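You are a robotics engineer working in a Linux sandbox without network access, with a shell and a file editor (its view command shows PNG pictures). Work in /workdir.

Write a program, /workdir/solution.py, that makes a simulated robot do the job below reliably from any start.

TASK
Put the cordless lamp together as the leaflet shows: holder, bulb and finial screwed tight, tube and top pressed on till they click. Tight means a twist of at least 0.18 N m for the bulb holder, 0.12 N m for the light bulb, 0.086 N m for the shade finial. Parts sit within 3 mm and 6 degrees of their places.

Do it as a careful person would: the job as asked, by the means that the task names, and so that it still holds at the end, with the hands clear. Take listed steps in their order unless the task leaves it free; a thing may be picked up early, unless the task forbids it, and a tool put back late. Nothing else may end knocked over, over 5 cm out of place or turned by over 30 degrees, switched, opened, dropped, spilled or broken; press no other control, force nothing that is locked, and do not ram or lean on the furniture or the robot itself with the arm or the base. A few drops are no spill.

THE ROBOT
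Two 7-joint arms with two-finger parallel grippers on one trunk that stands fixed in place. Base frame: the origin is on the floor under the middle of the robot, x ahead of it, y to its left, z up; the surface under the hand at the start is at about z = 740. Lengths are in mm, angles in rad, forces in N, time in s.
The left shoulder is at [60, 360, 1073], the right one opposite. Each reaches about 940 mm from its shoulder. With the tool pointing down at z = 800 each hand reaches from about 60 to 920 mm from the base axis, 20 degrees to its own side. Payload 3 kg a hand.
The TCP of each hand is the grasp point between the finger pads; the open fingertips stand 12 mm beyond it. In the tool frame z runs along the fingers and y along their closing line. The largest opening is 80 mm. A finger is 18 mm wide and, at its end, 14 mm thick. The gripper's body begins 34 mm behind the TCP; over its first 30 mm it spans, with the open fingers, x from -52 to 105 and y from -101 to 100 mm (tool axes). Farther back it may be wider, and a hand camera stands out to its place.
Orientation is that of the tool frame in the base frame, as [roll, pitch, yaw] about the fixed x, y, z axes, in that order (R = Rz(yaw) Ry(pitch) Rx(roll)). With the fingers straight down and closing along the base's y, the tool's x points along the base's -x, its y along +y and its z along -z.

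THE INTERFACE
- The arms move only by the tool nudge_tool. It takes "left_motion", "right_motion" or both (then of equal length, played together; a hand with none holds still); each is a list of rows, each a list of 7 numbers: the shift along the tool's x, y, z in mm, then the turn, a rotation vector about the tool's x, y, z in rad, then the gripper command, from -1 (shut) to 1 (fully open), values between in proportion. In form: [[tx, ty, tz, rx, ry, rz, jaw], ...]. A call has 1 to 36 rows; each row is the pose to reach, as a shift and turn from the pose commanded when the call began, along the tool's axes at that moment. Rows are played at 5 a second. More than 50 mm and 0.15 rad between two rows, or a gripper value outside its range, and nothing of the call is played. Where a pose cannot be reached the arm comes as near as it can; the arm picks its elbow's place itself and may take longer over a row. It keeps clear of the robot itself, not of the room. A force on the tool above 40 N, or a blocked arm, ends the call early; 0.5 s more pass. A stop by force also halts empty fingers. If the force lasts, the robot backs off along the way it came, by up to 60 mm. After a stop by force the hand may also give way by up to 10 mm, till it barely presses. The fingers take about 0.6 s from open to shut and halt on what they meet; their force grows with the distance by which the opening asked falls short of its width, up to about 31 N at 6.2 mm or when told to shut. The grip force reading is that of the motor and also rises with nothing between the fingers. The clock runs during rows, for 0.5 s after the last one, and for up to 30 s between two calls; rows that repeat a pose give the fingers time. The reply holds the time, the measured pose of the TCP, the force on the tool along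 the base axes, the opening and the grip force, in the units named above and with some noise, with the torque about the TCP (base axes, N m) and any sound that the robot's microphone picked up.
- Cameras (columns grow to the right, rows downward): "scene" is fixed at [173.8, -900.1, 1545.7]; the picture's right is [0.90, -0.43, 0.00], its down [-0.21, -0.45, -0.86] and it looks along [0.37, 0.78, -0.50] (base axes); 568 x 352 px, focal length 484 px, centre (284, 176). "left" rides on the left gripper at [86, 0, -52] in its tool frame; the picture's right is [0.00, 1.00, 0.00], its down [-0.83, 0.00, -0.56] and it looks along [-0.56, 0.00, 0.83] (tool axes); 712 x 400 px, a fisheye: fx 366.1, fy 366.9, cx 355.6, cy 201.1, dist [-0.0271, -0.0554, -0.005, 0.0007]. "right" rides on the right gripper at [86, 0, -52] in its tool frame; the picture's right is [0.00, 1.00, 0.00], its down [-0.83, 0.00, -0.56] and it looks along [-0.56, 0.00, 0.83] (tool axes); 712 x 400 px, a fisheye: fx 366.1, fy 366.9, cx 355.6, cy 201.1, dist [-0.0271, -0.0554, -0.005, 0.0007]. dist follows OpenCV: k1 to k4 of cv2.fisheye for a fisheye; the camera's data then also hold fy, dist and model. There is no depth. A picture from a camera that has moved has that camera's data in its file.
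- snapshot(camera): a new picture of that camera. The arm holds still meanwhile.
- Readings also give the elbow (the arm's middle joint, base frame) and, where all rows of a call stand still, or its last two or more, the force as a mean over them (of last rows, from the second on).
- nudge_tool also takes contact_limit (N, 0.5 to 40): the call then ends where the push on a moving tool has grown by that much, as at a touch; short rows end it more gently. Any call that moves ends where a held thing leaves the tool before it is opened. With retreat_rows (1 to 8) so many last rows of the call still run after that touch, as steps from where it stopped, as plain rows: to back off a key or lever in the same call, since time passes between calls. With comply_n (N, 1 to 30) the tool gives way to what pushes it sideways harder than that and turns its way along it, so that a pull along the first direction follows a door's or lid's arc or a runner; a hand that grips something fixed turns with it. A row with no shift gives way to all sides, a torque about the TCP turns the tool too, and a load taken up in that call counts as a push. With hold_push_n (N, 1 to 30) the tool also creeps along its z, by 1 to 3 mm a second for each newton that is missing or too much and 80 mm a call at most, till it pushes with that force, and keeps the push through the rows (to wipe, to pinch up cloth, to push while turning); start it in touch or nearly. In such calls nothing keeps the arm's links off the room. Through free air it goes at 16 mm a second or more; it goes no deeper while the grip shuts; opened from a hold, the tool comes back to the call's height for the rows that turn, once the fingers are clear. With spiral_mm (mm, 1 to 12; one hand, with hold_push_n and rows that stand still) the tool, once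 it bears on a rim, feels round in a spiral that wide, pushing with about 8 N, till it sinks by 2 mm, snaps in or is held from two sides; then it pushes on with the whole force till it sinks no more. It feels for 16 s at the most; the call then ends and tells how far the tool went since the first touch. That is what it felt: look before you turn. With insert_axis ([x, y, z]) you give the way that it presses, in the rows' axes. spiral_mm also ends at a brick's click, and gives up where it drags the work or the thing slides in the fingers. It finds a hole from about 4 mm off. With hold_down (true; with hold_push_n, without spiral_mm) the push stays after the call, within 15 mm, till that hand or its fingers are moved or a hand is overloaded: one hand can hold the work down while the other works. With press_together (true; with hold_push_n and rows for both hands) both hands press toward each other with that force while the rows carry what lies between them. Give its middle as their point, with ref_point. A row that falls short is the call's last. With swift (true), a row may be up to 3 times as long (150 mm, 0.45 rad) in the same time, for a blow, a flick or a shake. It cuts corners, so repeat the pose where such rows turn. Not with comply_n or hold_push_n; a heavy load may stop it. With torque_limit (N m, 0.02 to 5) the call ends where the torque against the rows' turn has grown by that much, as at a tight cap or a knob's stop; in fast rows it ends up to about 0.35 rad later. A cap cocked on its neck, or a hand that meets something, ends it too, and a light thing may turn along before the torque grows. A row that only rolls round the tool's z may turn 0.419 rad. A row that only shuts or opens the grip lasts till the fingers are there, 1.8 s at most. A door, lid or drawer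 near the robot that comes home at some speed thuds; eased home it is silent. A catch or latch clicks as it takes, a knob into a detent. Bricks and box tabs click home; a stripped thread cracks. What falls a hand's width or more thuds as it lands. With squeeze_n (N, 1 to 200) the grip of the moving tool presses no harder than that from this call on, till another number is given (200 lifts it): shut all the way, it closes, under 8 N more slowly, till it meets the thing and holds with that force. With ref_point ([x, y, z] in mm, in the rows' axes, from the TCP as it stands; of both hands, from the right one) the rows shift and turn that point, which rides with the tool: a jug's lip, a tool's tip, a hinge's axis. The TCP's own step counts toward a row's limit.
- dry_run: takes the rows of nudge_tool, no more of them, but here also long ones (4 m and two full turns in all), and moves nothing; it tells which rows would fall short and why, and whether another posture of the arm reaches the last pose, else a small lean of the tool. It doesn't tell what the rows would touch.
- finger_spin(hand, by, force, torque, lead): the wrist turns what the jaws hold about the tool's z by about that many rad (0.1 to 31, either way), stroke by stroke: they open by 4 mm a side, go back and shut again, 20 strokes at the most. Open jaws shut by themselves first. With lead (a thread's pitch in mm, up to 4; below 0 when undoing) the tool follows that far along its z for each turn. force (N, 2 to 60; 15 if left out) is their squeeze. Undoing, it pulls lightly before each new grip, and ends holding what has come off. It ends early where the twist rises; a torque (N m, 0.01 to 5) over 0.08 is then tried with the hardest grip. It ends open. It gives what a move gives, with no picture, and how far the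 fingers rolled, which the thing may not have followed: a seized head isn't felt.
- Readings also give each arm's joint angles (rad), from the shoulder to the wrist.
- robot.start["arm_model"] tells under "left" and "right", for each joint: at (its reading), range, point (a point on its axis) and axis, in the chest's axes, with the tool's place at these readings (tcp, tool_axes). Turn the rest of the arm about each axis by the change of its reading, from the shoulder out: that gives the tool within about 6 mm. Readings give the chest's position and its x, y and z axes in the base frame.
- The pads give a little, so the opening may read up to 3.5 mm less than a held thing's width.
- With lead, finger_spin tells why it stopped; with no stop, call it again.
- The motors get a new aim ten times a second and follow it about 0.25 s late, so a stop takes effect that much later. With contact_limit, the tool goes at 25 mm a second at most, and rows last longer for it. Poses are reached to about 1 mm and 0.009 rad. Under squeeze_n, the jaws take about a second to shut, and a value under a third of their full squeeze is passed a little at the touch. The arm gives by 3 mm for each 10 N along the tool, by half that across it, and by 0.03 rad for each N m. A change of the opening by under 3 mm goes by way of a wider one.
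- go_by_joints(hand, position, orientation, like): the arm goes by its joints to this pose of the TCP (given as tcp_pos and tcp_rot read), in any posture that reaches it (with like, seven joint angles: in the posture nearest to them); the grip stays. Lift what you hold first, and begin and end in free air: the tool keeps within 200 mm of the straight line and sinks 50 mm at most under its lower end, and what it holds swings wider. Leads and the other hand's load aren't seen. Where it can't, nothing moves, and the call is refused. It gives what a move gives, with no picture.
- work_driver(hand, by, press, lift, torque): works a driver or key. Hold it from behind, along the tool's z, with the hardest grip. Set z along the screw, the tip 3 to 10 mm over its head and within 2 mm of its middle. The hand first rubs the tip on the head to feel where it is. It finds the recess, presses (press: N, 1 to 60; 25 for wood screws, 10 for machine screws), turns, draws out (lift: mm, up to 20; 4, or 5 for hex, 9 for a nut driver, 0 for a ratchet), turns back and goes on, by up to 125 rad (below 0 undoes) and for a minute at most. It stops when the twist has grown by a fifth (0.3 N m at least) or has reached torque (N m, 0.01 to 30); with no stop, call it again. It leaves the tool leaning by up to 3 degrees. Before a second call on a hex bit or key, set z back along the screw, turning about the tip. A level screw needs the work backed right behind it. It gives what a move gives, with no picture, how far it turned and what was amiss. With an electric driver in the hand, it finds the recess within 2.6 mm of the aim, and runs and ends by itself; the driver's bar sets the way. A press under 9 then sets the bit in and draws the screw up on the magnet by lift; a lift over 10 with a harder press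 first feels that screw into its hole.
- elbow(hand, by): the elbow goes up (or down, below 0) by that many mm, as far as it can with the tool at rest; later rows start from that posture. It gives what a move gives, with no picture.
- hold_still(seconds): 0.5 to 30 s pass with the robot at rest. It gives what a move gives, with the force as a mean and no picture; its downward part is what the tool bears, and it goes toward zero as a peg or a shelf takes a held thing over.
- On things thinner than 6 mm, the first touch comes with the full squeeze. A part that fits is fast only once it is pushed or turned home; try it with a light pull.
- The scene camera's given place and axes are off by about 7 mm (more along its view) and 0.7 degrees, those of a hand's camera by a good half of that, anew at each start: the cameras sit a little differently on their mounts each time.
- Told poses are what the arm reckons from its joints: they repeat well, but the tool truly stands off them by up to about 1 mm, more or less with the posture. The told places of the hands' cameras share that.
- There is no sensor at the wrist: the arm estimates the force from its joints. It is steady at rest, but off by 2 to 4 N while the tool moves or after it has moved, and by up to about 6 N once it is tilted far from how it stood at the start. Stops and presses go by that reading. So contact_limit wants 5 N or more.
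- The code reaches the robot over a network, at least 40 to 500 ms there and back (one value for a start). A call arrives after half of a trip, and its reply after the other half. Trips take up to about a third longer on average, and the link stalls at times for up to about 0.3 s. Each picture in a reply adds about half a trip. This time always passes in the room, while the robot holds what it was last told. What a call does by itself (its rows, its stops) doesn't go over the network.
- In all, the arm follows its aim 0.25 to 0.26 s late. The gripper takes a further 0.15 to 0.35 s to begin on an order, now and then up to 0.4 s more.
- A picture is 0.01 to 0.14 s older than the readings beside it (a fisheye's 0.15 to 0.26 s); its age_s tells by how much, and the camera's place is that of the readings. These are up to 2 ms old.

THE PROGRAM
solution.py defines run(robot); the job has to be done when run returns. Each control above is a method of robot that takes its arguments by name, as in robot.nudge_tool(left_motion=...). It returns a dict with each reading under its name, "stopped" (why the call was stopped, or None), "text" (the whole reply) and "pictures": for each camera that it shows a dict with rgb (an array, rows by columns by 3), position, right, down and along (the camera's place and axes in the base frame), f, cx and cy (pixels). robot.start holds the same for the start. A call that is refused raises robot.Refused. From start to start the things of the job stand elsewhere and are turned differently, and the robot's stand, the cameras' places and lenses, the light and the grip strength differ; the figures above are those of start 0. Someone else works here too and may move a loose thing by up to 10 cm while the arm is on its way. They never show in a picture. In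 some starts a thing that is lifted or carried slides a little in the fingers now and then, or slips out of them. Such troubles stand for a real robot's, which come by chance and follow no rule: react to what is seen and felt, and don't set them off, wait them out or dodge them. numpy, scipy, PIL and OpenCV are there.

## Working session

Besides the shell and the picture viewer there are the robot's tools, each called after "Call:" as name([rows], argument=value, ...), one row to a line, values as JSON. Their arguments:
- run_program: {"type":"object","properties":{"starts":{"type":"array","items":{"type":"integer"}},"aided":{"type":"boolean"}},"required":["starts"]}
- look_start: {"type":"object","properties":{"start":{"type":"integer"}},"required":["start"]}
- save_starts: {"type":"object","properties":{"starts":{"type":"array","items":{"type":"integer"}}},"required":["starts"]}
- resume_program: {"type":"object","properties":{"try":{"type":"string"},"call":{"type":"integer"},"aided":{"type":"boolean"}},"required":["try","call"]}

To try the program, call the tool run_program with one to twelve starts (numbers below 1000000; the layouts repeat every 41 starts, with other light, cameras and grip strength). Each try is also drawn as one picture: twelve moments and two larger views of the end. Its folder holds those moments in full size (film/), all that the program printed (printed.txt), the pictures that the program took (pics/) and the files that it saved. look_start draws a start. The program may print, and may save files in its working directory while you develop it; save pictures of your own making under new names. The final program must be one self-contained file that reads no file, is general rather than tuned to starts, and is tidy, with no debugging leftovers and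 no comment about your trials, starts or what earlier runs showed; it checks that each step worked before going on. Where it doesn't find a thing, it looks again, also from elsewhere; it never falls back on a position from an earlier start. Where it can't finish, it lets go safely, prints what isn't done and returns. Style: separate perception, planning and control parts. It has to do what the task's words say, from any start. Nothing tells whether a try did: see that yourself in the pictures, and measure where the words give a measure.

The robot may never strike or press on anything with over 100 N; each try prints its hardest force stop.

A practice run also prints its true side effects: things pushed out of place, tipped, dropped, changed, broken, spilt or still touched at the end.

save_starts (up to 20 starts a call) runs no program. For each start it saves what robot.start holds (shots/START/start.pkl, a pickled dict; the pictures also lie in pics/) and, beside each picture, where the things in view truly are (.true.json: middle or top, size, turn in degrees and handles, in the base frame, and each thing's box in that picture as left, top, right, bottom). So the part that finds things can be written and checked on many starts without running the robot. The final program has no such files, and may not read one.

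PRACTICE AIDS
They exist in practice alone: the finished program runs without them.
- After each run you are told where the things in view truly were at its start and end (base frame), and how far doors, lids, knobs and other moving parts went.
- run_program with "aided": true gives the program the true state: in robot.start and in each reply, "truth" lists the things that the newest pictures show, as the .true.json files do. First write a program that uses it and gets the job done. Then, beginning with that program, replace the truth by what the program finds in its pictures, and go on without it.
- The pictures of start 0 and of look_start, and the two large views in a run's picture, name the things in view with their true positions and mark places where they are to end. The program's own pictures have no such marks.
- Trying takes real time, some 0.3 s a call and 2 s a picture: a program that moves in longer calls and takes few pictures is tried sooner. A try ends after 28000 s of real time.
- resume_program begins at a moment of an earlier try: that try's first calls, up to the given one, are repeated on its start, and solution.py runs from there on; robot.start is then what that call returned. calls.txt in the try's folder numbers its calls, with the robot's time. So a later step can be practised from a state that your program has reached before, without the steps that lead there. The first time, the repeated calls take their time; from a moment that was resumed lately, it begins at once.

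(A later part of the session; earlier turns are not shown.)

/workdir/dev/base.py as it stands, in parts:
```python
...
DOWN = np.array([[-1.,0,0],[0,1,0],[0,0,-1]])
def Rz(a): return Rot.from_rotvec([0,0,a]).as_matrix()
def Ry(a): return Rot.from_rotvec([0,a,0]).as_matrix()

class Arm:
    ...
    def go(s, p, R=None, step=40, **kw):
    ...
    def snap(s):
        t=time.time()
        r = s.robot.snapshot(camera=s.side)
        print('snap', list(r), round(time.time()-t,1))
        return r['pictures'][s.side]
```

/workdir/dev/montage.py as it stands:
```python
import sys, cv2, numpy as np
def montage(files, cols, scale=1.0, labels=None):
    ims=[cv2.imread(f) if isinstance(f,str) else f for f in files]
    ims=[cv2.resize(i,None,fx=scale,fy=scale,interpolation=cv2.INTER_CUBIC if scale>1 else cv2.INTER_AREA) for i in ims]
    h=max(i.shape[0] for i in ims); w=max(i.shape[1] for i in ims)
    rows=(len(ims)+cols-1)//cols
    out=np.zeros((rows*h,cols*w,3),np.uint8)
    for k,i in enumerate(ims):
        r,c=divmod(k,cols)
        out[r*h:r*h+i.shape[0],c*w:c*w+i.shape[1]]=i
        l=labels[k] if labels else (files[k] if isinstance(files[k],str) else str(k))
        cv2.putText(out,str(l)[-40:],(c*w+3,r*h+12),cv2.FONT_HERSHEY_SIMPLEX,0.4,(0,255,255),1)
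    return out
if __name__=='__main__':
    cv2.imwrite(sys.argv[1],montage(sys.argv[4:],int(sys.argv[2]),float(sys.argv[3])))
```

View /workdir/view/a.png

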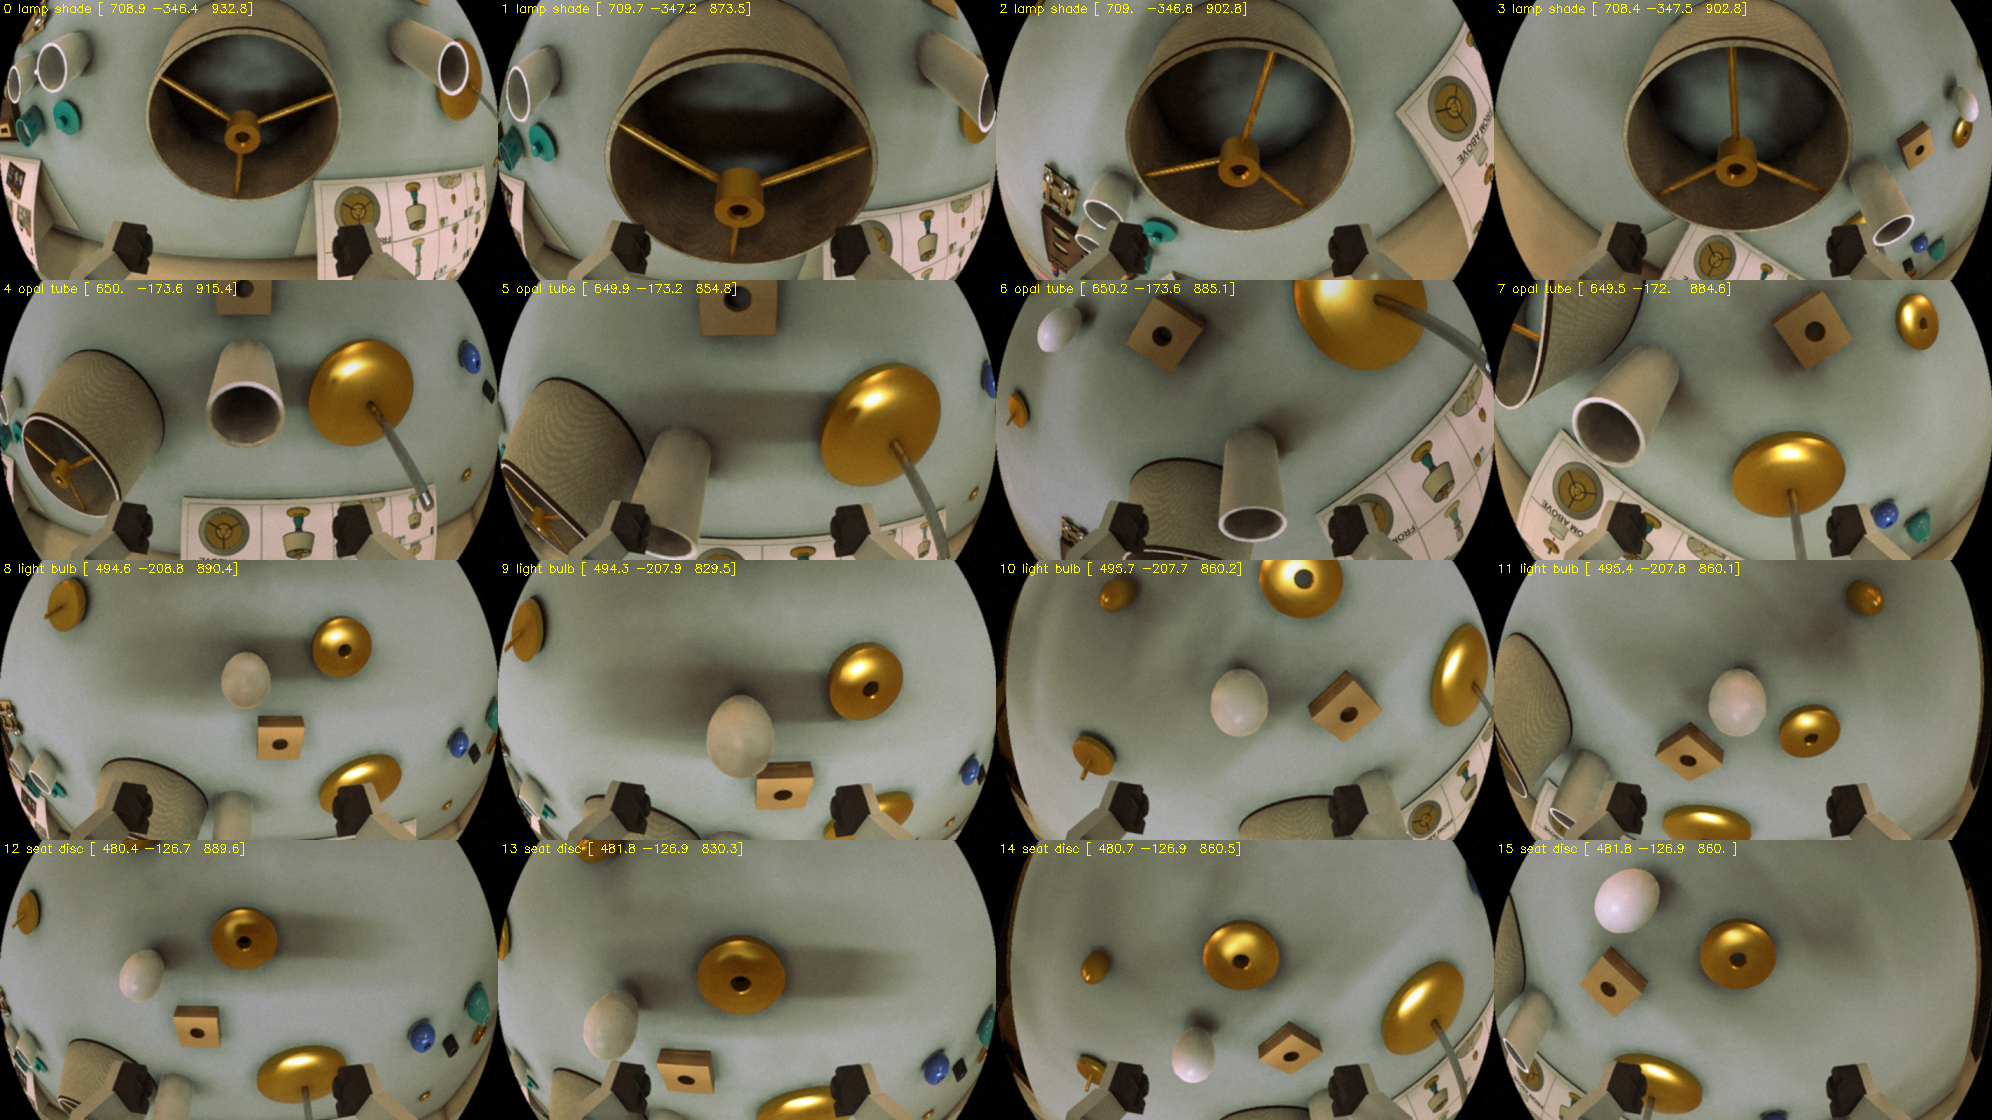

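View /workdir/view/b.png

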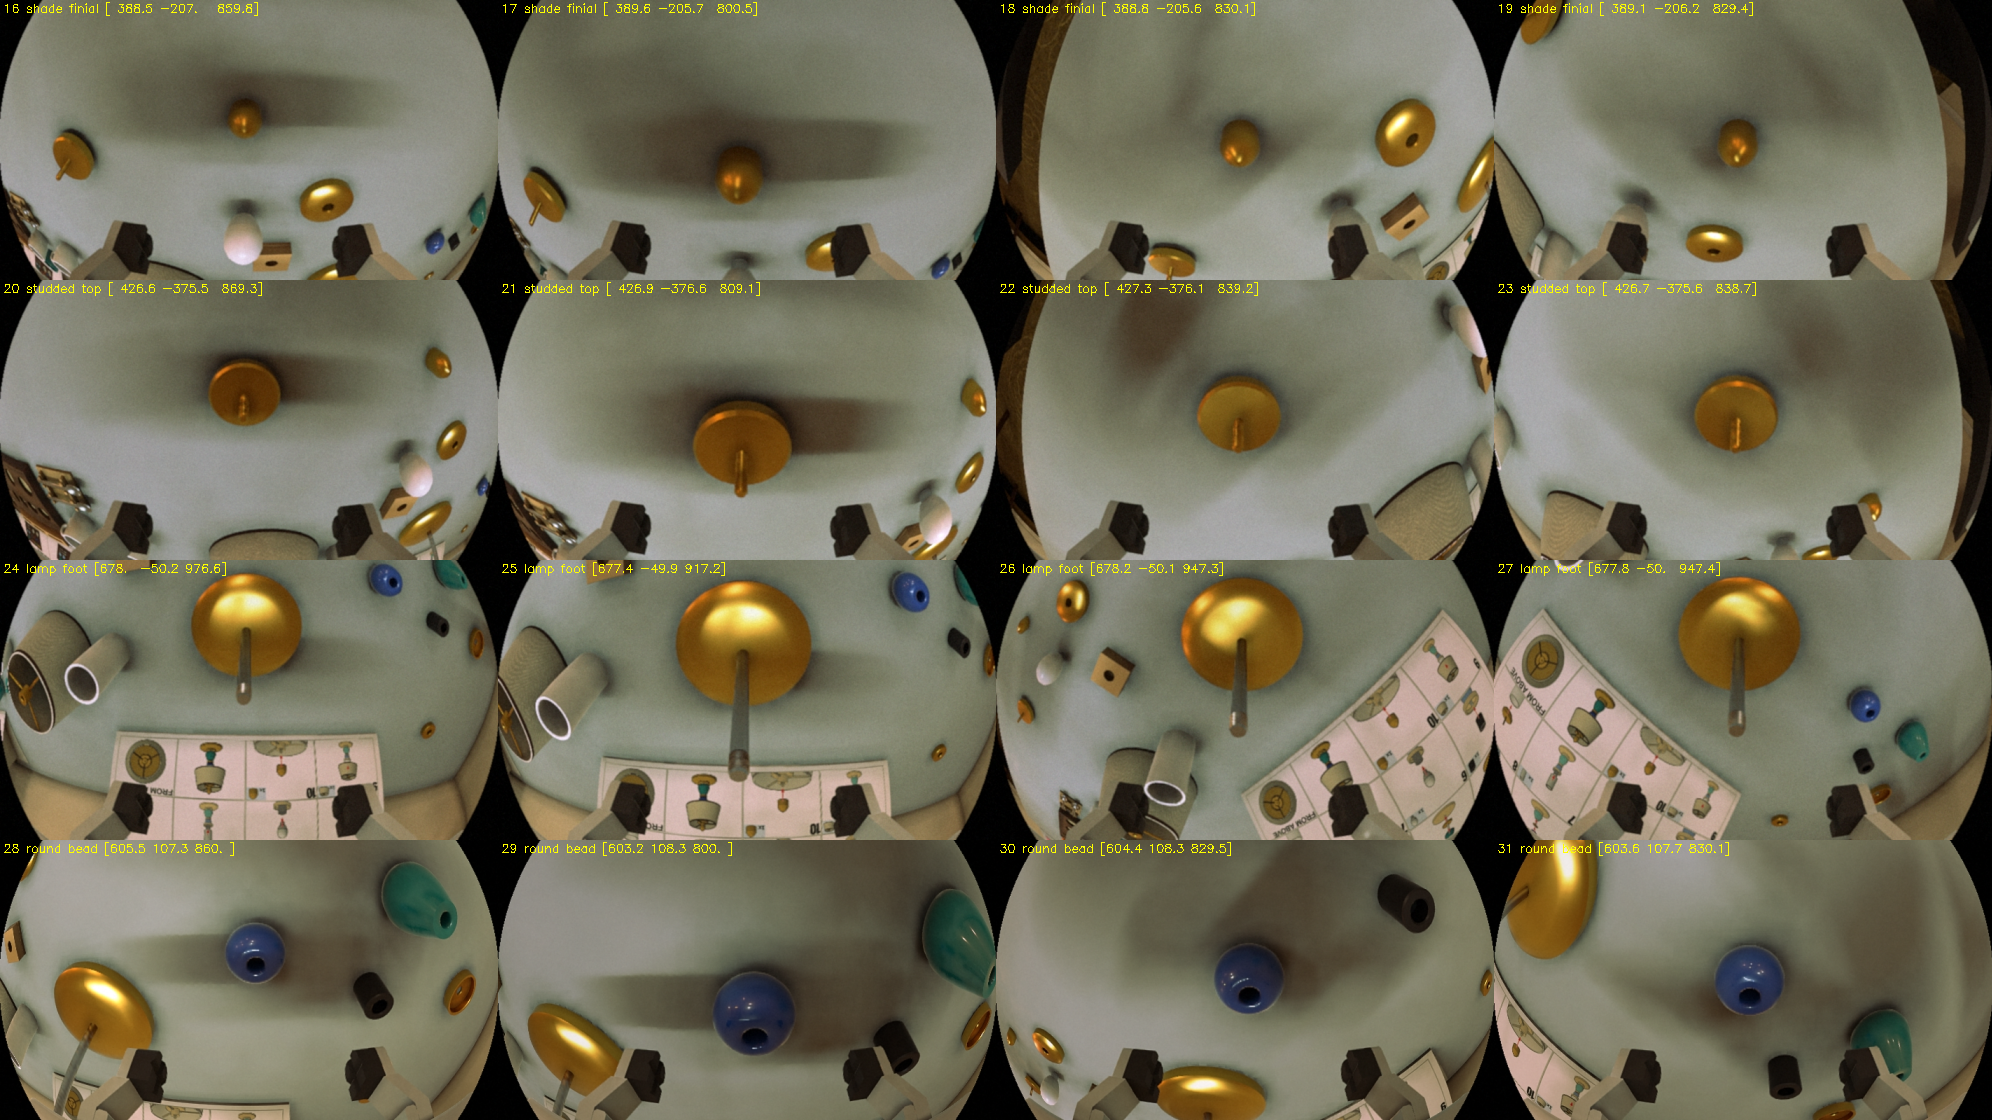

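View /workdir/view/c.png

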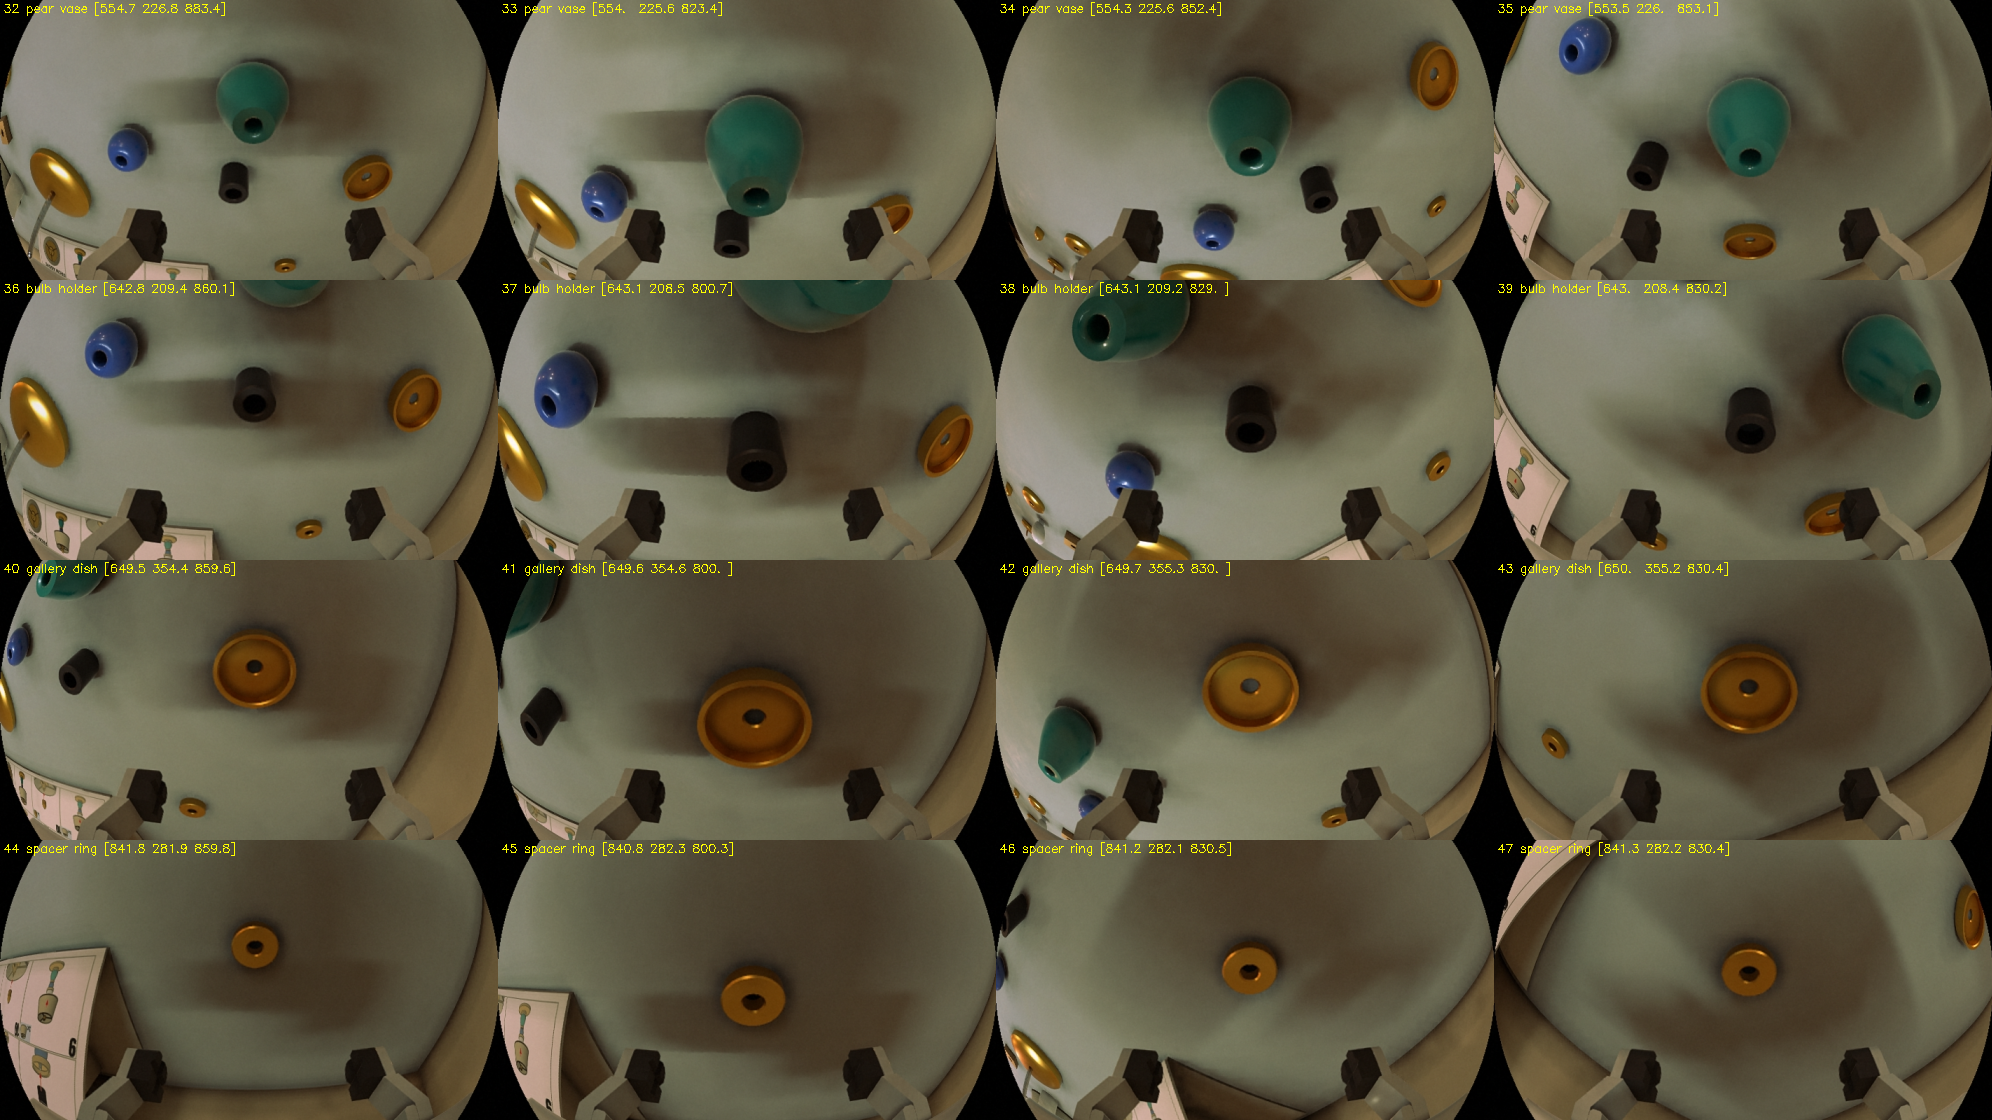

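```bash
cd /workdir; cat > dev/layouts.py <<'E'
import json,pickle,numpy as np
NAMES=['lamp foot','seat disc','pear vase','spacer ring','round bead','gallery dish','bulb holder','light bulb','opal tube','studded top','lamp shade','shade finial']
def truth(s):
    T={}
    for c in ['scene','right','left']:
        for t in json.load(open(f'/workdir/shots/{s}/pics/000_{c}.true.json'))['things']: T[t['name']]=t
    return T
if __name__=='__main__':
    print('   '+' '.join(f'{n[-8:]:>9}' for n in NAMES))
    for s in range(20):
        T=truth(s)
        o=[]
        for n in NAMES:
            if n not in T: o.append('    -    '); continue
            c=np.array(T[n]['centre'][:2])
            o.append('%4d/%-4d'%(np.linalg.norm(c-[60,360]),np.linalg.norm(c-[60,-360])))
        print('%2d'%s,' '.join(o))
    print('relative to foot')
    for s in range(20):
        T=truth(s)
        if 'lamp foot' not in T: continue
        f=np.array(T['lamp foot']['centre'][:2])
        print('%2d'%s,' '.join('%4d,%-4d'%tuple(np.array(T[n]['centre'][:2])-(f if n!='lamp foot' else 0)) if n in T else '    -    ' for n in NAMES), [(n,list(np.array(T[n]['centre'][:2])-f)) for n in ('leaflet',) if n in T])
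E
python3 dev/layouts.py | sed 's/np.float64//g'
```

```text
    amp foot  eat disc  ear vase  cer ring  und bead  ery dish  b holder  ght bulb  pal tube  dded top  mp shade  e finial
 0  748/880   790/1192  824/1041  511/826   512/894   725/1040  588/859   620/728   730/975   802/772   986/830   618/582 
 1  826/782   798/873   679/822   809/1027  725/660   646/590   631/881   747/541   945/799   931/637  1080/810   944/533 
 2     -      567/910   729/1014  619/1005  680/1098  599/821   456/893   700/627   774/757   848/860   890/674   611/658 
 3  715/715   413/753   578/891   740/897   682/947   612/810   600/610   796/536   517/592   810/381   973/690   853/683 
 4  741/691   718/878   605/705   471/656   855/701   659/912   574/777   704/795   540/529   797/619   963/678   903/556 
 5     -      586/813   568/939   628/1023  739/1002  479/961   785/1089  528/701   634/454   803/772   847/677   589/525 
 6  691/741   652/853   733/1022  462/907   665/1078  587/541   478/773   699/532   882/508   745/496   895/691   807/708 
 7  715/715   680/1016  579/720   755/885   562/811   615/533   437/827   706/403   967/615   673/478   865/626   840/741 
 8  652/801   413/653   631/1114  691/1016  679/702   557/857   541/948   697/607   543/712   564/496   950/779   509/584 
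 9  783/736   638/622   626/896   633/769   723/608   760/857   701/1017  689/501   864/854   834/564  1076/769   944/629 
10  691/741   733/1086  615/941   659/876   592/646   491/771   676/823   765/653   440/629   875/480   901/663   846/760 
11  700/840   673/599   788/1130  549/751   479/884   615/1073  557/928   675/955   642/488   594/695   853/724   846/894 
12  716/811   597/693   657/877   528/971   853/816   546/841   565/915   798/958   766/987   550/536  1055/874   768/723 
13  741/691   643/481   511/766   784/1011  599/717   590/926   602/814   715/460   795/618   822/367   959/649   654/363 
14  652/801   633/916   599/1094  536/959   608/983   436/852   559/874   694/708   437/766   544/500   829/684   675/466 
15  691/741   511/584   591/826   495/830   633/1007  771/1036  576/912   602/577   784/708   756/501   894/654   683/506 
16  715/715   576/571   694/850   615/859   556/686   683/1012  780/1028  616/466   889/583   935/534   990/749   807/660 
17  716/811   490/902   750/1023  624/850   561/875   512/726   749/1077  642/554   727/942   529/617   898/708   615/454 
18  691/741   638/893   702/1020  471/838   815/722   676/853   522/713   525/612   581/750   846/465   937/674   677/500 
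19  783/736   577/658   650/836   652/724   749/973   490/764   542/727   824/660   683/521   770/460   970/628   851/859 
relative to foot
 0  778,150    48,404   103,131  -211,143  -206,224     7,237  -136,123  -154,-49     9,140   -18,-183   96,-347 -238,-180 []
 1  778,-50    32,137   -72,199    87,329  -128,-12  -217,2     -94,312  -206,-135   60,-127  -82,-271   92,-305 -188,-372 []
 3  678,0    -213,275   -41,320   100,178    62,300   -28,196  -131,8     -95,-241 -198,58   -237,-355   72,-327   42,-181 []
 4  678,-50    77,227   -75,141  -198,195    56,-117   36,327   -69,241    35,145  -222,42    -27,-125   60,-275  -62,-302 []
 6  678,50     17,160   115,303  -160,374    32,451  -184,-86  -151,207  -132,-193 -110,-412 -143,-265   60,-275   43,-154 [('leaflet', [(259.0), (0.0)])]
 7  678,0      62,396   -87,127   107,149   -69,237  -173,-65  -181,343  -235,-234   -3,-387 -185,-156   -2,-248   80,-109 [('leaflet', [(245.0), (54.0)])]
 8  678,150  -247,28    -28,435    73,236   -29,-128  -64,145   -80,271   -78,-231 -118,-3   -230,-200  146,-355 -208,-93  []
 9  728,-50  -151,36    -46,335   -77,183  -115,-57    50,158    33,428  -210,-106  112,38   -112,-212  101,-344  -39,-295 []
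10  678,50    111,395    -3,303    29,182  -115,-4   -140,195    26,104   -14,-160 -236,90   -138,-422   38,-308   95,-146 [('leaflet', [(259.0), (0.0)])]
11  728,150  -146,-216  115,305  -148,32   -189,233   -79,388  -111,233     6,167  -242,-271 -138,-60    23,-291  123,-92  []
12  728,100  -137,-14   -23,135  -149,361    84,-143 -127,185  -103,260   113,95     93,169  -261,-110  199,-342  -16,-147 [('leaflet', [(259.0), (0.0)])]
13  678,-50  -197,-77  -124,276   163,332   -74,158   -28,405   -35,259  -183,-158  -28,-123 -251,-326   31,-297 -289,-156 [('leaflet', [(259.0), (0.0)])]
14  678,150    13,154   -61,432   -87,289   -12,264  -182,222   -60,163   -16,-136 -189,125  -240,-182   34,-302 -194,-316 []
15  678,50   -207,6     -41,182  -125,258    12,376   153,282   -42,298  -151,-71    32,-129 -136,-273   29,-308 -159,-197 [('leaflet', [(259.0), (0.0)])]
16  678,0    -171,-4     49,168   -12,250  -120,112    65,388   161,312  -222,-113  -36,-313  -86,-409  128,-291    8,-150 [('leaflet', [(203.0), (54.0)])]
17  728,100  -179,299    82,237   -57,131  -108,213  -187,84     79,316  -194,-173   51,149  -225,-30    25,-312 -282,-220 []
18  678,50     14,221    84,331  -147,284    56,-149   36,138  -134,114  -181,19    -73,106  -153,-397   53,-345 -166,-195 [('leaflet', [(259.0), (0.0)])]
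19  728,-50  -169,119   -40,242   -84,118    76,318  -193,289  -163,213   -36,-119 -197,-85  -217,-215  -40,-330  108,60   []
```

```bash
cd /workdir; cp dev/base.py solution.py; cat >> solution.py <<'E'
def Rx(a): return Rot.from_rotvec([a,0,0]).as_matrix()
def run(robot):
    np.set_printoptions(precision=2,suppress=True)
    a=Arm(robot,'right'); b=Arm(robot,'left')
    log=[]
    def rel(rows,**kw):
        p0=a.p
        t=time.time()
        a.r=robot.nudge_tool(right_motion=rows,**kw)
        print('rel',rows[-1],len(rows),kw,'d',a.p-p0,a.p,a.r['right_tcp_rot'],a.r['right_force'],a.r['right_gripper_width'],a.r['clock'],round(time.time()-t,1))
    for i in range(3): rel([[0,0,0,0,0,0,1]])
    for i in range(6): rel([[0.3,0,0,0,0,0,1]])
    for i in range(6): rel([[0,-0.3,0,0,0,0,1]])
    for i in range(2):
        rel([[40,0,0,0,0,0,1]]); rel([[0,0,0,0,0,0,1]]); rel([[0,0,0,0,0,0,1]]*5)
        rel([[-40,0,0,0,0,0,1]]); rel([[0,0,0,0,0,0,1]]); rel([[0,0,0,0,0,0,1]]*5)
    for i in range(2):
        rel([[0,0,40,0,0,0,1]]*3); rel([[0,0,0,0,0,0,1]])
        rel([[0,0,-40,0,0,0,1]]*3); rel([[0,0,0,0,0,0,1]])
    r=robot.hold_still(seconds=2); print(r)
    a.r=r
    a.go([550,-40,950],DOWN)
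    b.r=a.r
    # left camera looks at the right hand from the side
    R=Rz(-np.pi/2)@Ry(-0.9)@DOWN
    b.go([550,250,1000],R); b.go([550,110,1010],R)
    a.r=b.r
    for yaw,j in ((0,1),(-1.57,1),(-1.57,0),(-1.57,-1)):
        a.jaw=j
        a.go([550,-40,950],Rz(yaw)@DOWN); a.go([550,-40,950],Rz(yaw)@DOWN)
        for h in (a,b):
            p=dict(h.snap()); p.update(r={k:v for k,v in a.r.items() if k not in('pictures','truth')},side=h.side); log.append(p)
    print(a.r['text'])
    pickle.dump(log,open('log.pkl','wb'))
E
```

```text
(no output)
```

Call:
run_program(starts=[13], aided=true)

```text
start 13: the program ran to its end; ended at 61 s after 55 calls; force stops 0; side effects: none; picture: runs/004_start13/film.png
truly, at the start (base frame, mm): seat disc middle [481.0, -127.0, 747.0], turned 140.0 degrees; pear vase middle [554.0, 226.0, 769.0], turned 123.0 degrees; spacer ring middle [841.0, 282.0, 745.0], turned 31.0 degrees; round bead middle [604.0, 108.0, 757.0], turned -61.0 degrees; gallery dish middle [650.0, 355.0, 747.0], turned -22.0 degrees; lamp shade middle [709.0, -347.0, 794.0], turned 144.0 degrees; bulb holder middle [643.0, 209.0, 756.0], turned -72.0 degrees; light bulb middle [495.0, -208.0, 770.0], turned 139.0 degrees; opal tube middle [650.0, -173.0, 785.0], turned 6.0 degrees; studded top middle [427.0, -376.0, 762.0], turned -108.0 degrees; shade finial middle [389.0, -206.0, 754.0], turned -97.0 degrees; lamp foot middle [678.0, -50.0, 816.0], turned -90.0 degrees; leaflet middle [937.0, -50.0, 873.0], turned -90.0 degrees
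truly, at the end (base frame, mm): seat disc middle [481.0, -127.0, 747.0], turned 140.0 degrees; pear vase middle [554.0, 226.0, 769.0], turned 123.0 degrees; round bead middle [604.0, 108.0, 757.0], turned -61.0 degrees; gallery dish middle [650.0, 355.0, 747.0], turned -22.0 degrees; lamp shade middle [709.0, -347.0, 794.0], turned 144.0 degrees; bulb holder middle [643.0, 209.0, 756.0], turned -72.0 degrees; light bulb middle [495.0, -208.0, 770.0], turned 139.0 degrees; opal tube middle [650.0, -173.0, 785.0], turned 6.0 degrees; studded top middle [427.0, -376.0, 762.0], turned -108.0 degrees; shade finial middle [389.0, -206.0, 754.0], turned -97.0 degrees; lamp foot middle [678.0, -50.0, 816.0], turned -90.0 degrees; leaflet middle [937.0, -50.0, 873.0], turned -90.0 degrees
173.0, 785.0], 'size': [50.0, 50.0, 90.0], 'yaw': 6.0, 'tilt': 0, 'foot_top_z': [740.0, 830.0]}, {'name': 'studded top', 'centre': [427.0, -376.0, 762.0], 'size': [52.0, 52.0, 44.0], 'yaw': -108.0, 'tilt': 0, 'foot_top_z': [740.0, 784.0]}, {'name': 'shade finial', 'centre': [389.0, -206.0, 754.0], 'size': [24.0, 24.0, 28.0], 'yaw': -97.0, 'tilt': 0, 'foot_top_z': [740.0, 768.0]}, {'name': 'lamp foot', 'centre': [678.0, -50.0, 816.0], 'size': [124.0, 124.0, 153.0], 'yaw': -90.0, 'tilt': 0, 'foot_top_z': [740.0, 892.0]}, {'name': 'leaflet', 'centre': [937.0, -50.0, 873.0], 'size': [420.0, 193.0, 265.0], 'yaw': -90.0, 'tilt': 0, 'foot_top_z': [740.0, 1005.0]}], 'pictures': {}}
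go [550 -40 950] -> [549.5 -39.3 950. ] None [] 1.8
go [ 550  250 1000] -> [ 549.6  249.8 1000.2] None [] 2.6
go [ 550  110 1010] -> [ 549.8  110.  1009.7] None [] 1.7
go [550 -40 950] -> [550.1 -40.5 950.1] None [] 0.8
go [550 -40 950] -> [549.6 -39.7 950. ] None [] 0.7
snap ['stopped', 'text', 'taken', 'truth', 'pictures'] 1.4
snap ['stopped', 'text', 'taken', 'truth', 'pictures'] 2.8
go [550 -40 950] -> [550.1 -39.9 950.1] None [] 2.9
go [550 -40 950] -> [550.1 -40.  950.1] None [] 1.3
snap ['stopped', 'text', 'taken', 'truth', 'pictures'] 2.0
snap ['stopped', 'text', 'taken', 'truth', 'pictures'] 1.4
go [550 -40 950] -> [550.3 -40.  950.3] None [] 1.2
go [550 -40 950] -> [550.1 -40.3 949.3] None [] 0.7
snap ['stopped', 'text', 'taken', 'truth', 'pictures'] 1.4
snap ['stopped', 'text', 'taken', 'truth', 'pictures'] 1.3
go [550 -40 950] -> [549.4 -39.7 949.9] None [] 1.1
go [550 -40 950] -> [550.4 -40.5 950.5] None [] 1.1
snap ['stopped', 'text', 'taken', 'truth', 'pictures'] 1.5
snap ['stopped', 'text', 'taken', 'truth', 'pictures'] 1.3
clock: 60.4
left_tcp_pos: [549.8, 110.1, 1009.7]
left_tcp_rot: [-3.138, 0.897, 1.573]
left_force: [-2.6, -1.6, -1.5]
left_torque: [-0.03, -0.22, 0.45]
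left_gripper_width: 80.0
left_grasp_force: 0.0
left_joint angles: [0.325, 0.052, -0.051, 2.292, 1.194, 0.946, -2.122]
left_elbow: [154.9, 331.8, 1384.0]
right_tcp_pos: [550.4, -40.5, 950.5]
right_tcp_rot: [3.138, 0.002, 1.576]
right_force: [0.0, -0.8, 1.2]
right_torque: [-0.01, 0.08, 0.02]
right_gripper_width: 0.0
right_grasp_force: 31.9
right_joint angles: [0.873, 0.267, -0.304, 2.065, 0.103, 0.822, 2.072]
right_elbow: [180.8, -253.9, 1357.1]
right joints allow a turn about the tool's z of: [0.0, -5.934]
chest position: [0.2, 0.0, 1073.1]
chest axes: [[1.0, 0.0, 0.0], [0.0, 1.0, 0.0], [0.0, 0.0, 1.0]]
```

```bash
cd /workdir; d=$(ls -d runs/*/ | tail -1); head -42 $d/printed.txt | cut -c1-1500;  python3 - $d <<'E'
import cv2,glob,sys,pickle
sys.path.insert(0,'dev')
from montage import montage
L=pickle.load(open(sys.argv[1]+'/log.pkl','rb'))
ims=[p['rgb'][...,::-1].copy() for p in L]
cv2.imwrite('view/a.png',montage(ims,2,1))
E
```

```text
rel [0, 0, 0, 0, 0, 0, 1] 1 {} d [ 0.   0.2 -0.1] [ 602.9 -167.7 1062.5] [3.141, 0.0, 3.14] [0.1, -0.4, 0.2] 80.0 0.8 0.7
rel [0, 0, 0, 0, 0, 0, 1] 1 {} d [ 0.  -0.2  0.2] [ 602.9 -167.9 1062.7] [3.141, 0.0, 3.14] [-0.3, 0.4, 0.0] 80.0 1.6 0.6
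rel [0, 0, 0, 0, 0, 0, 1] 1 {} d [ 0.   0.  -0.1] [ 602.9 -167.9 1062.6] [3.141, 0.0, 3.14] [-0.5, 0.7, 0.4] 80.0 2.4 0.7
rel [0.3, 0, 0, 0, 0, 0, 1] 1 {} d [0. 0. 0.] [ 602.9 -167.9 1062.6] [3.141, 0.0, 3.14] [-0.6, 0.5, 0.4] 80.0 3.2 0.7
rel [0.3, 0, 0, 0, 0, 0, 1] 1 {} d [0. 0. 0.] [ 602.9 -167.9 1062.6] [3.141, 0.0, 3.14] [-0.5, 0.4, -0.3] 80.0 4.1 0.7
rel [0.3, 0, 0, 0, 0, 0, 1] 1 {} d [-0.9  0.8  0.2] [ 602.  -167.1 1062.8] [3.141, 0.0, 3.14] [-0.1, 0.9, 0.1] 80.0 4.9 0.7
rel [0.3, 0, 0, 0, 0, 0, 1] 1 {} d [ 0.  -0.1 -0.1] [ 602.  -167.2 1062.7] [3.141, 0.0, 3.14] [0.0, 0.4, 0.1] 80.0 5.7 0.7
rel [0.3, 0, 0, 0, 0, 0, 1] 1 {} d [-0.6 -0.7  0. ] [ 601.4 -167.9 1062.7] [3.141, 0.0, 3.14] [0.5, 0.5, 1.0] 80.0 6.5 1.1
rel [0.3, 0, 0, 0, 0, 0, 1] 1 {} d [ 0.   0.1 -0.1] [ 601.4 -167.8 1062.6] [3.141, 0.0, 3.14] [0.5, 0.2, 0.4] 80.0 7.3 0.7
rel [0, -0.3, 0, 0, 0, 0, 1] 1 {} d [0. 0. 0.] [ 601.4 -167.8 1062.6] [3.141, 0.0, 3.14] [0.3, -0.1, 0.2] 80.0 8.2 0.6
rel [0, -0.3, 0, 0, 0, 0, 1] 1 {} d [0. 0. 0.] [ 601.4 -167.8 1062.6] [3.141, 0.0, 3.14] [0.5, -0.4, 0.7] 80.0 9.0 0.7
rel [0, -0.3, 0, 0, 0, 0, 1] 1 {} d [-0.4 -0.9  0.3] [ 601.  -168.7 1062.9] [3.141, 0.0, 3.14] [1.6, -0.3, 0.7] 80.0 9.8 0.7
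rel [0, -0.3, 0, 0, 0, 0, 1] 1 {} d [ 0.   0.1 -0.1] [ 601.  -168.6 1062.8] [3.141, 0.0, 3.14] [1.1, -1.1, 0.3] 80.0 10.6 0.7
rel [0, -0.3, 0, 0, 0, 0, 1] 1 {} d [ 0.6 -1.1  0. ] [ 601.6 -169.7 1062.8] [3.141, 0.0, 3.14] [1.1, 0.4, 1.5] 80.0 11.4 0.7
rel [0, -0.3, 0, 0, 0, 0, 1] 1 {} d [0.  0.1 0. ] [ 601.6 -169.6 1062.8] [3.141, 0.0, 3.14] [0.6, 0.5, 0.3] 80.0 12.2 1.1
rel [40, 0, 0, 0, 0, 0, 1] 1 {} d [-40.2   0.4   0.2] [ 561.4 -169.2 1063. ] [3.141, 0.0, 3.14] [1.0, -0.3, 1.2] 80.0 13.8 1.1
rel [0, 0, 0, 0, 0, 0, 1] 1 {} d [-0.6 -0.6 -0.4] [ 560.8 -169.8 1062.6] [3.141, 0.0, 3.14] [0.6, -1.6, 1.1] 80.0 15.4 1.1
rel [0, 0, 0, 0, 0, 0, 1] 5 {} d [0.2 0.  0.1] [ 561.  -169.8 1062.7] [3.141, 0.0, 3.14] [0.0, -1.4, 1.0] 80.0 17.0 1.1
rel [-40, 0, 0, 0, 0, 0, 1] 1 {} d [39.1 -0.1  0.3] [ 600.1 -169.9 1063. ] [3.141, 0.0, 3.14] [1.1, -0.6, 1.0] 80.0 18.6 1.6
rel [0, 0, 0, 0, 0, 0, 1] 1 {} d [ 1.2  0.1 -0.5] [ 601.3 -169.8 1062.5] [3.141, 0.0, 3.14] [-0.4, -1.0, 1.7] 80.0 20.2 1.1
rel [0, 0, 0, 0, 0, 0, 1] 5 {} d [0.  0.1 0.1] [ 601.3 -169.7 1062.6] [3.141, 0.0, 3.14] [0.4, -1.2, 2.3] 80.0 21.8 1.2
rel [40, 0, 0, 0, 0, 0, 1] 1 {} d [-39.7   0.3  -0.1] [ 561.6 -169.4 1062.5] [3.141, 0.0, 3.14] [1.2, -1.1, 0.0] 80.0 23.4 1.3
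rel [0, 0, 0, 0, 0, 0, 1] 1 {} d [-0.6 -0.5 -0.3] [ 561.  -169.9 1062.2] [3.141, 0.0, 3.14] [0.7, -1.2, -0.2] 80.0 25.0 1.6
rel [0, 0, 0, 0, 0, 0, 1] 5 {} d [0.1 0.  0.1] [ 561.1 -169.9 1062.3] [3.141, 0.0, 3.14] [1.5, -1.4, -0.8] 80.0 26.6 1.2
rel [-40, 0, 0, 0, 0, 0, 1] 1 {} d [39.8  0.5  0.8] [ 600.9 -169.4 1063.1] [3.141, -0.002, 3.14] [0.1, -0.7, -0.2] 80.0 27.4 0.7
rel [0, 0, 0, 0, 0, 0, 1] 1 {} d [-0.1 -0.3 -0.8] [ 600.8 -169.7 1062.3] [3.141, 0.0, 3.14] [-0.6, -0.2, 0.2] 80.0 28.2 0.7
rel [0, 0, 0, 0, 0, 0, 1] 5 {} d [0. 0. 0.] [ 600.8 -169.7 1062.3] [3.141, 0.0, 3.14] [-0.5, -0.5, 1.0] 80.0 29.9 1.2
rel [0, 0, 40, 0, 0, 0, 1] 3 {} d [  0.3   0.1 -39.3] [ 601.1 -169.6 1023. ] [3.141, 0.0, 3.14] [0.6, 0.1, 1.3] 80.0 31.1 1.4
rel [0, 0, 0, 0, 0, 0, 1] 1 {} d [-0.1  0.   0.2] [ 601.  -169.6 1023.2] [3.141, 0.0, 3.14] [0.2, -0.7, 1.3] 80.0 31.9 0.7
rel [0, 0, -40, 0, 0, 0, 1] 3 {} d [ 0.1 -0.2 39.3] [ 601.1 -169.8 1062.5] [3.141, 0.0, 3.14] [0.6, -1.1, 0.0] 80.0 33.1 1.0
rel [0, 0, 0, 0, 0, 0, 1] 1 {} d [ 0.   0.  -0.2] [ 601.1 -169.8 1062.3] [3.141, 0.0, 3.14] [0.8, -1.1, -0.3] 80.0 33.9 0.6
rel [0, 0, 40, 0, 0, 0, 1] 3 {} d [ -0.1   0.3 -39.7] [ 601.  -169.5 1022.6] [3.141, 0.0, 3.14] [0.5, -1.2, 0.8] 80.0 35.1 0.9
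rel [0, 0, 0, 0, 0, 0, 1] 1 {} d [-0.1 -0.1  0.1] [ 600.9 -169.6 1022.7] [3.141, 0.0, 3.14] [0.1, -0.8, 1.4] 80.0 36.0 1.1
rel [0, 0, -40, 0, 0, 0, 1] 3 {} d [ 0.3  0.  40.1] [ 601.2 -169.6 1062.8] [3.141, 0.0, 3.14] [0.6, 0.4, 0.3] 80.0 37.2 1.1
rel [0, 0, 0, 0, 0, 0, 1] 1 {} d [ 0.   0.  -0.3] [ 601.2 -169.6 1062.5] [3.141, 0.0, 3.14] [0.8, 0.8, 0.0] 80.0 38.0 0.7
{'stopped': None, 'text': 'clock: 40.6\nleft_tcp_pos: [591.8, 331.6, 1089.8]\nleft_tcp_rot: [3.141, -0.002, 3.14]\nleft_force: [0.1, -1.0, -1.2]\nleft_mean force: [-0.37, -0.96, -1.16]\nleft_torque: [-0.05, -0.05, 0.16]\nleft_gripper_width: 80.0\nleft_grasp_force: 0.0\nleft_joint angles: [0.044, -0.059, 0.009, 2.089, 0.0, 1.114, 0.052]\nleft_elbow: [124.0, 356.0, 1392.9]\nright_tcp_pos: [601.3, -169.6, 1062.5]\nright_tcp_rot: [3.141, 0.0, 3.14]\nright_force: [1.1, 0.6, -0.1]\nright_mean force: [0.92, 0.76, 0.25]\nright_torque: [-0.13, 0.18, -0.08]\nright_gripper_width: 80.0\nright_grasp_force: 0.1\nright_joint angles: [0.243, 0.086, 0.098, 1.984, -0.009, 1.072, 0.346]\nright_elbow: [164.0, -325.9, 1380.9]\nchest position: [0.2, 0.0, 1073.1]\nchest axes: [[1.0, 0.0, 0.0], [0.0, 1.0, 0.0], [0.0, 0.0, 1.0]]', 'clock': 40.6, 'left_tcp_pos': [591.8, 331.6, 1089.8], 'left_tcp_rot': [3.141, -0.002, 3.14], 'left_force': [0.1, -1.0, -1.2], 'left_mean force': [-0.37, -0.96, -1.16], 'left_torque': [-0.05, -0.05, 0.16], 'left_gripper_width': 80.0, 'left_grasp_force': 0.0, 'left_joint angles': [0.044, -0.059, 0.009, 2.089, 0.0, 1.114, 0.052], 'left_elbow': [124.0, 356.0, 1392.9], 'right_tcp_pos': [601.3, -169.6, 1062.5], 'right_tcp_rot': [3.141, 0.0, 3.14], 'right_force': [1.1, 0.6, -0.1], 'right_mean force': [0.92, 0.76, 0.25], 'right_torque': [-0.13, 0.18, -0.08], 'right_gripper_width': 80.0, 'right_grasp_force': 0.1, 'right_joint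 angles': [0.243, 0.086, 0.098, 1.984, -0.009, 1.072, 0.3
go [550 -40 950] -> [549.5 -39.3 950. ] None [] 1.8
go [ 550  250 1000] -> [ 549.6  249.8 1000.2] None [] 2.6
go [ 550  110 1010] -> [ 549.8  110.  1009.7] None [] 1.7
go [550 -40 950] -> [550.1 -40.5 950.1] None [] 0.8
go [550 -40 950] -> [549.6 -39.7 950. ] None [] 0.7
snap ['stopped', 'text', 'taken', 'truth', 'pictures'] 1.4
```

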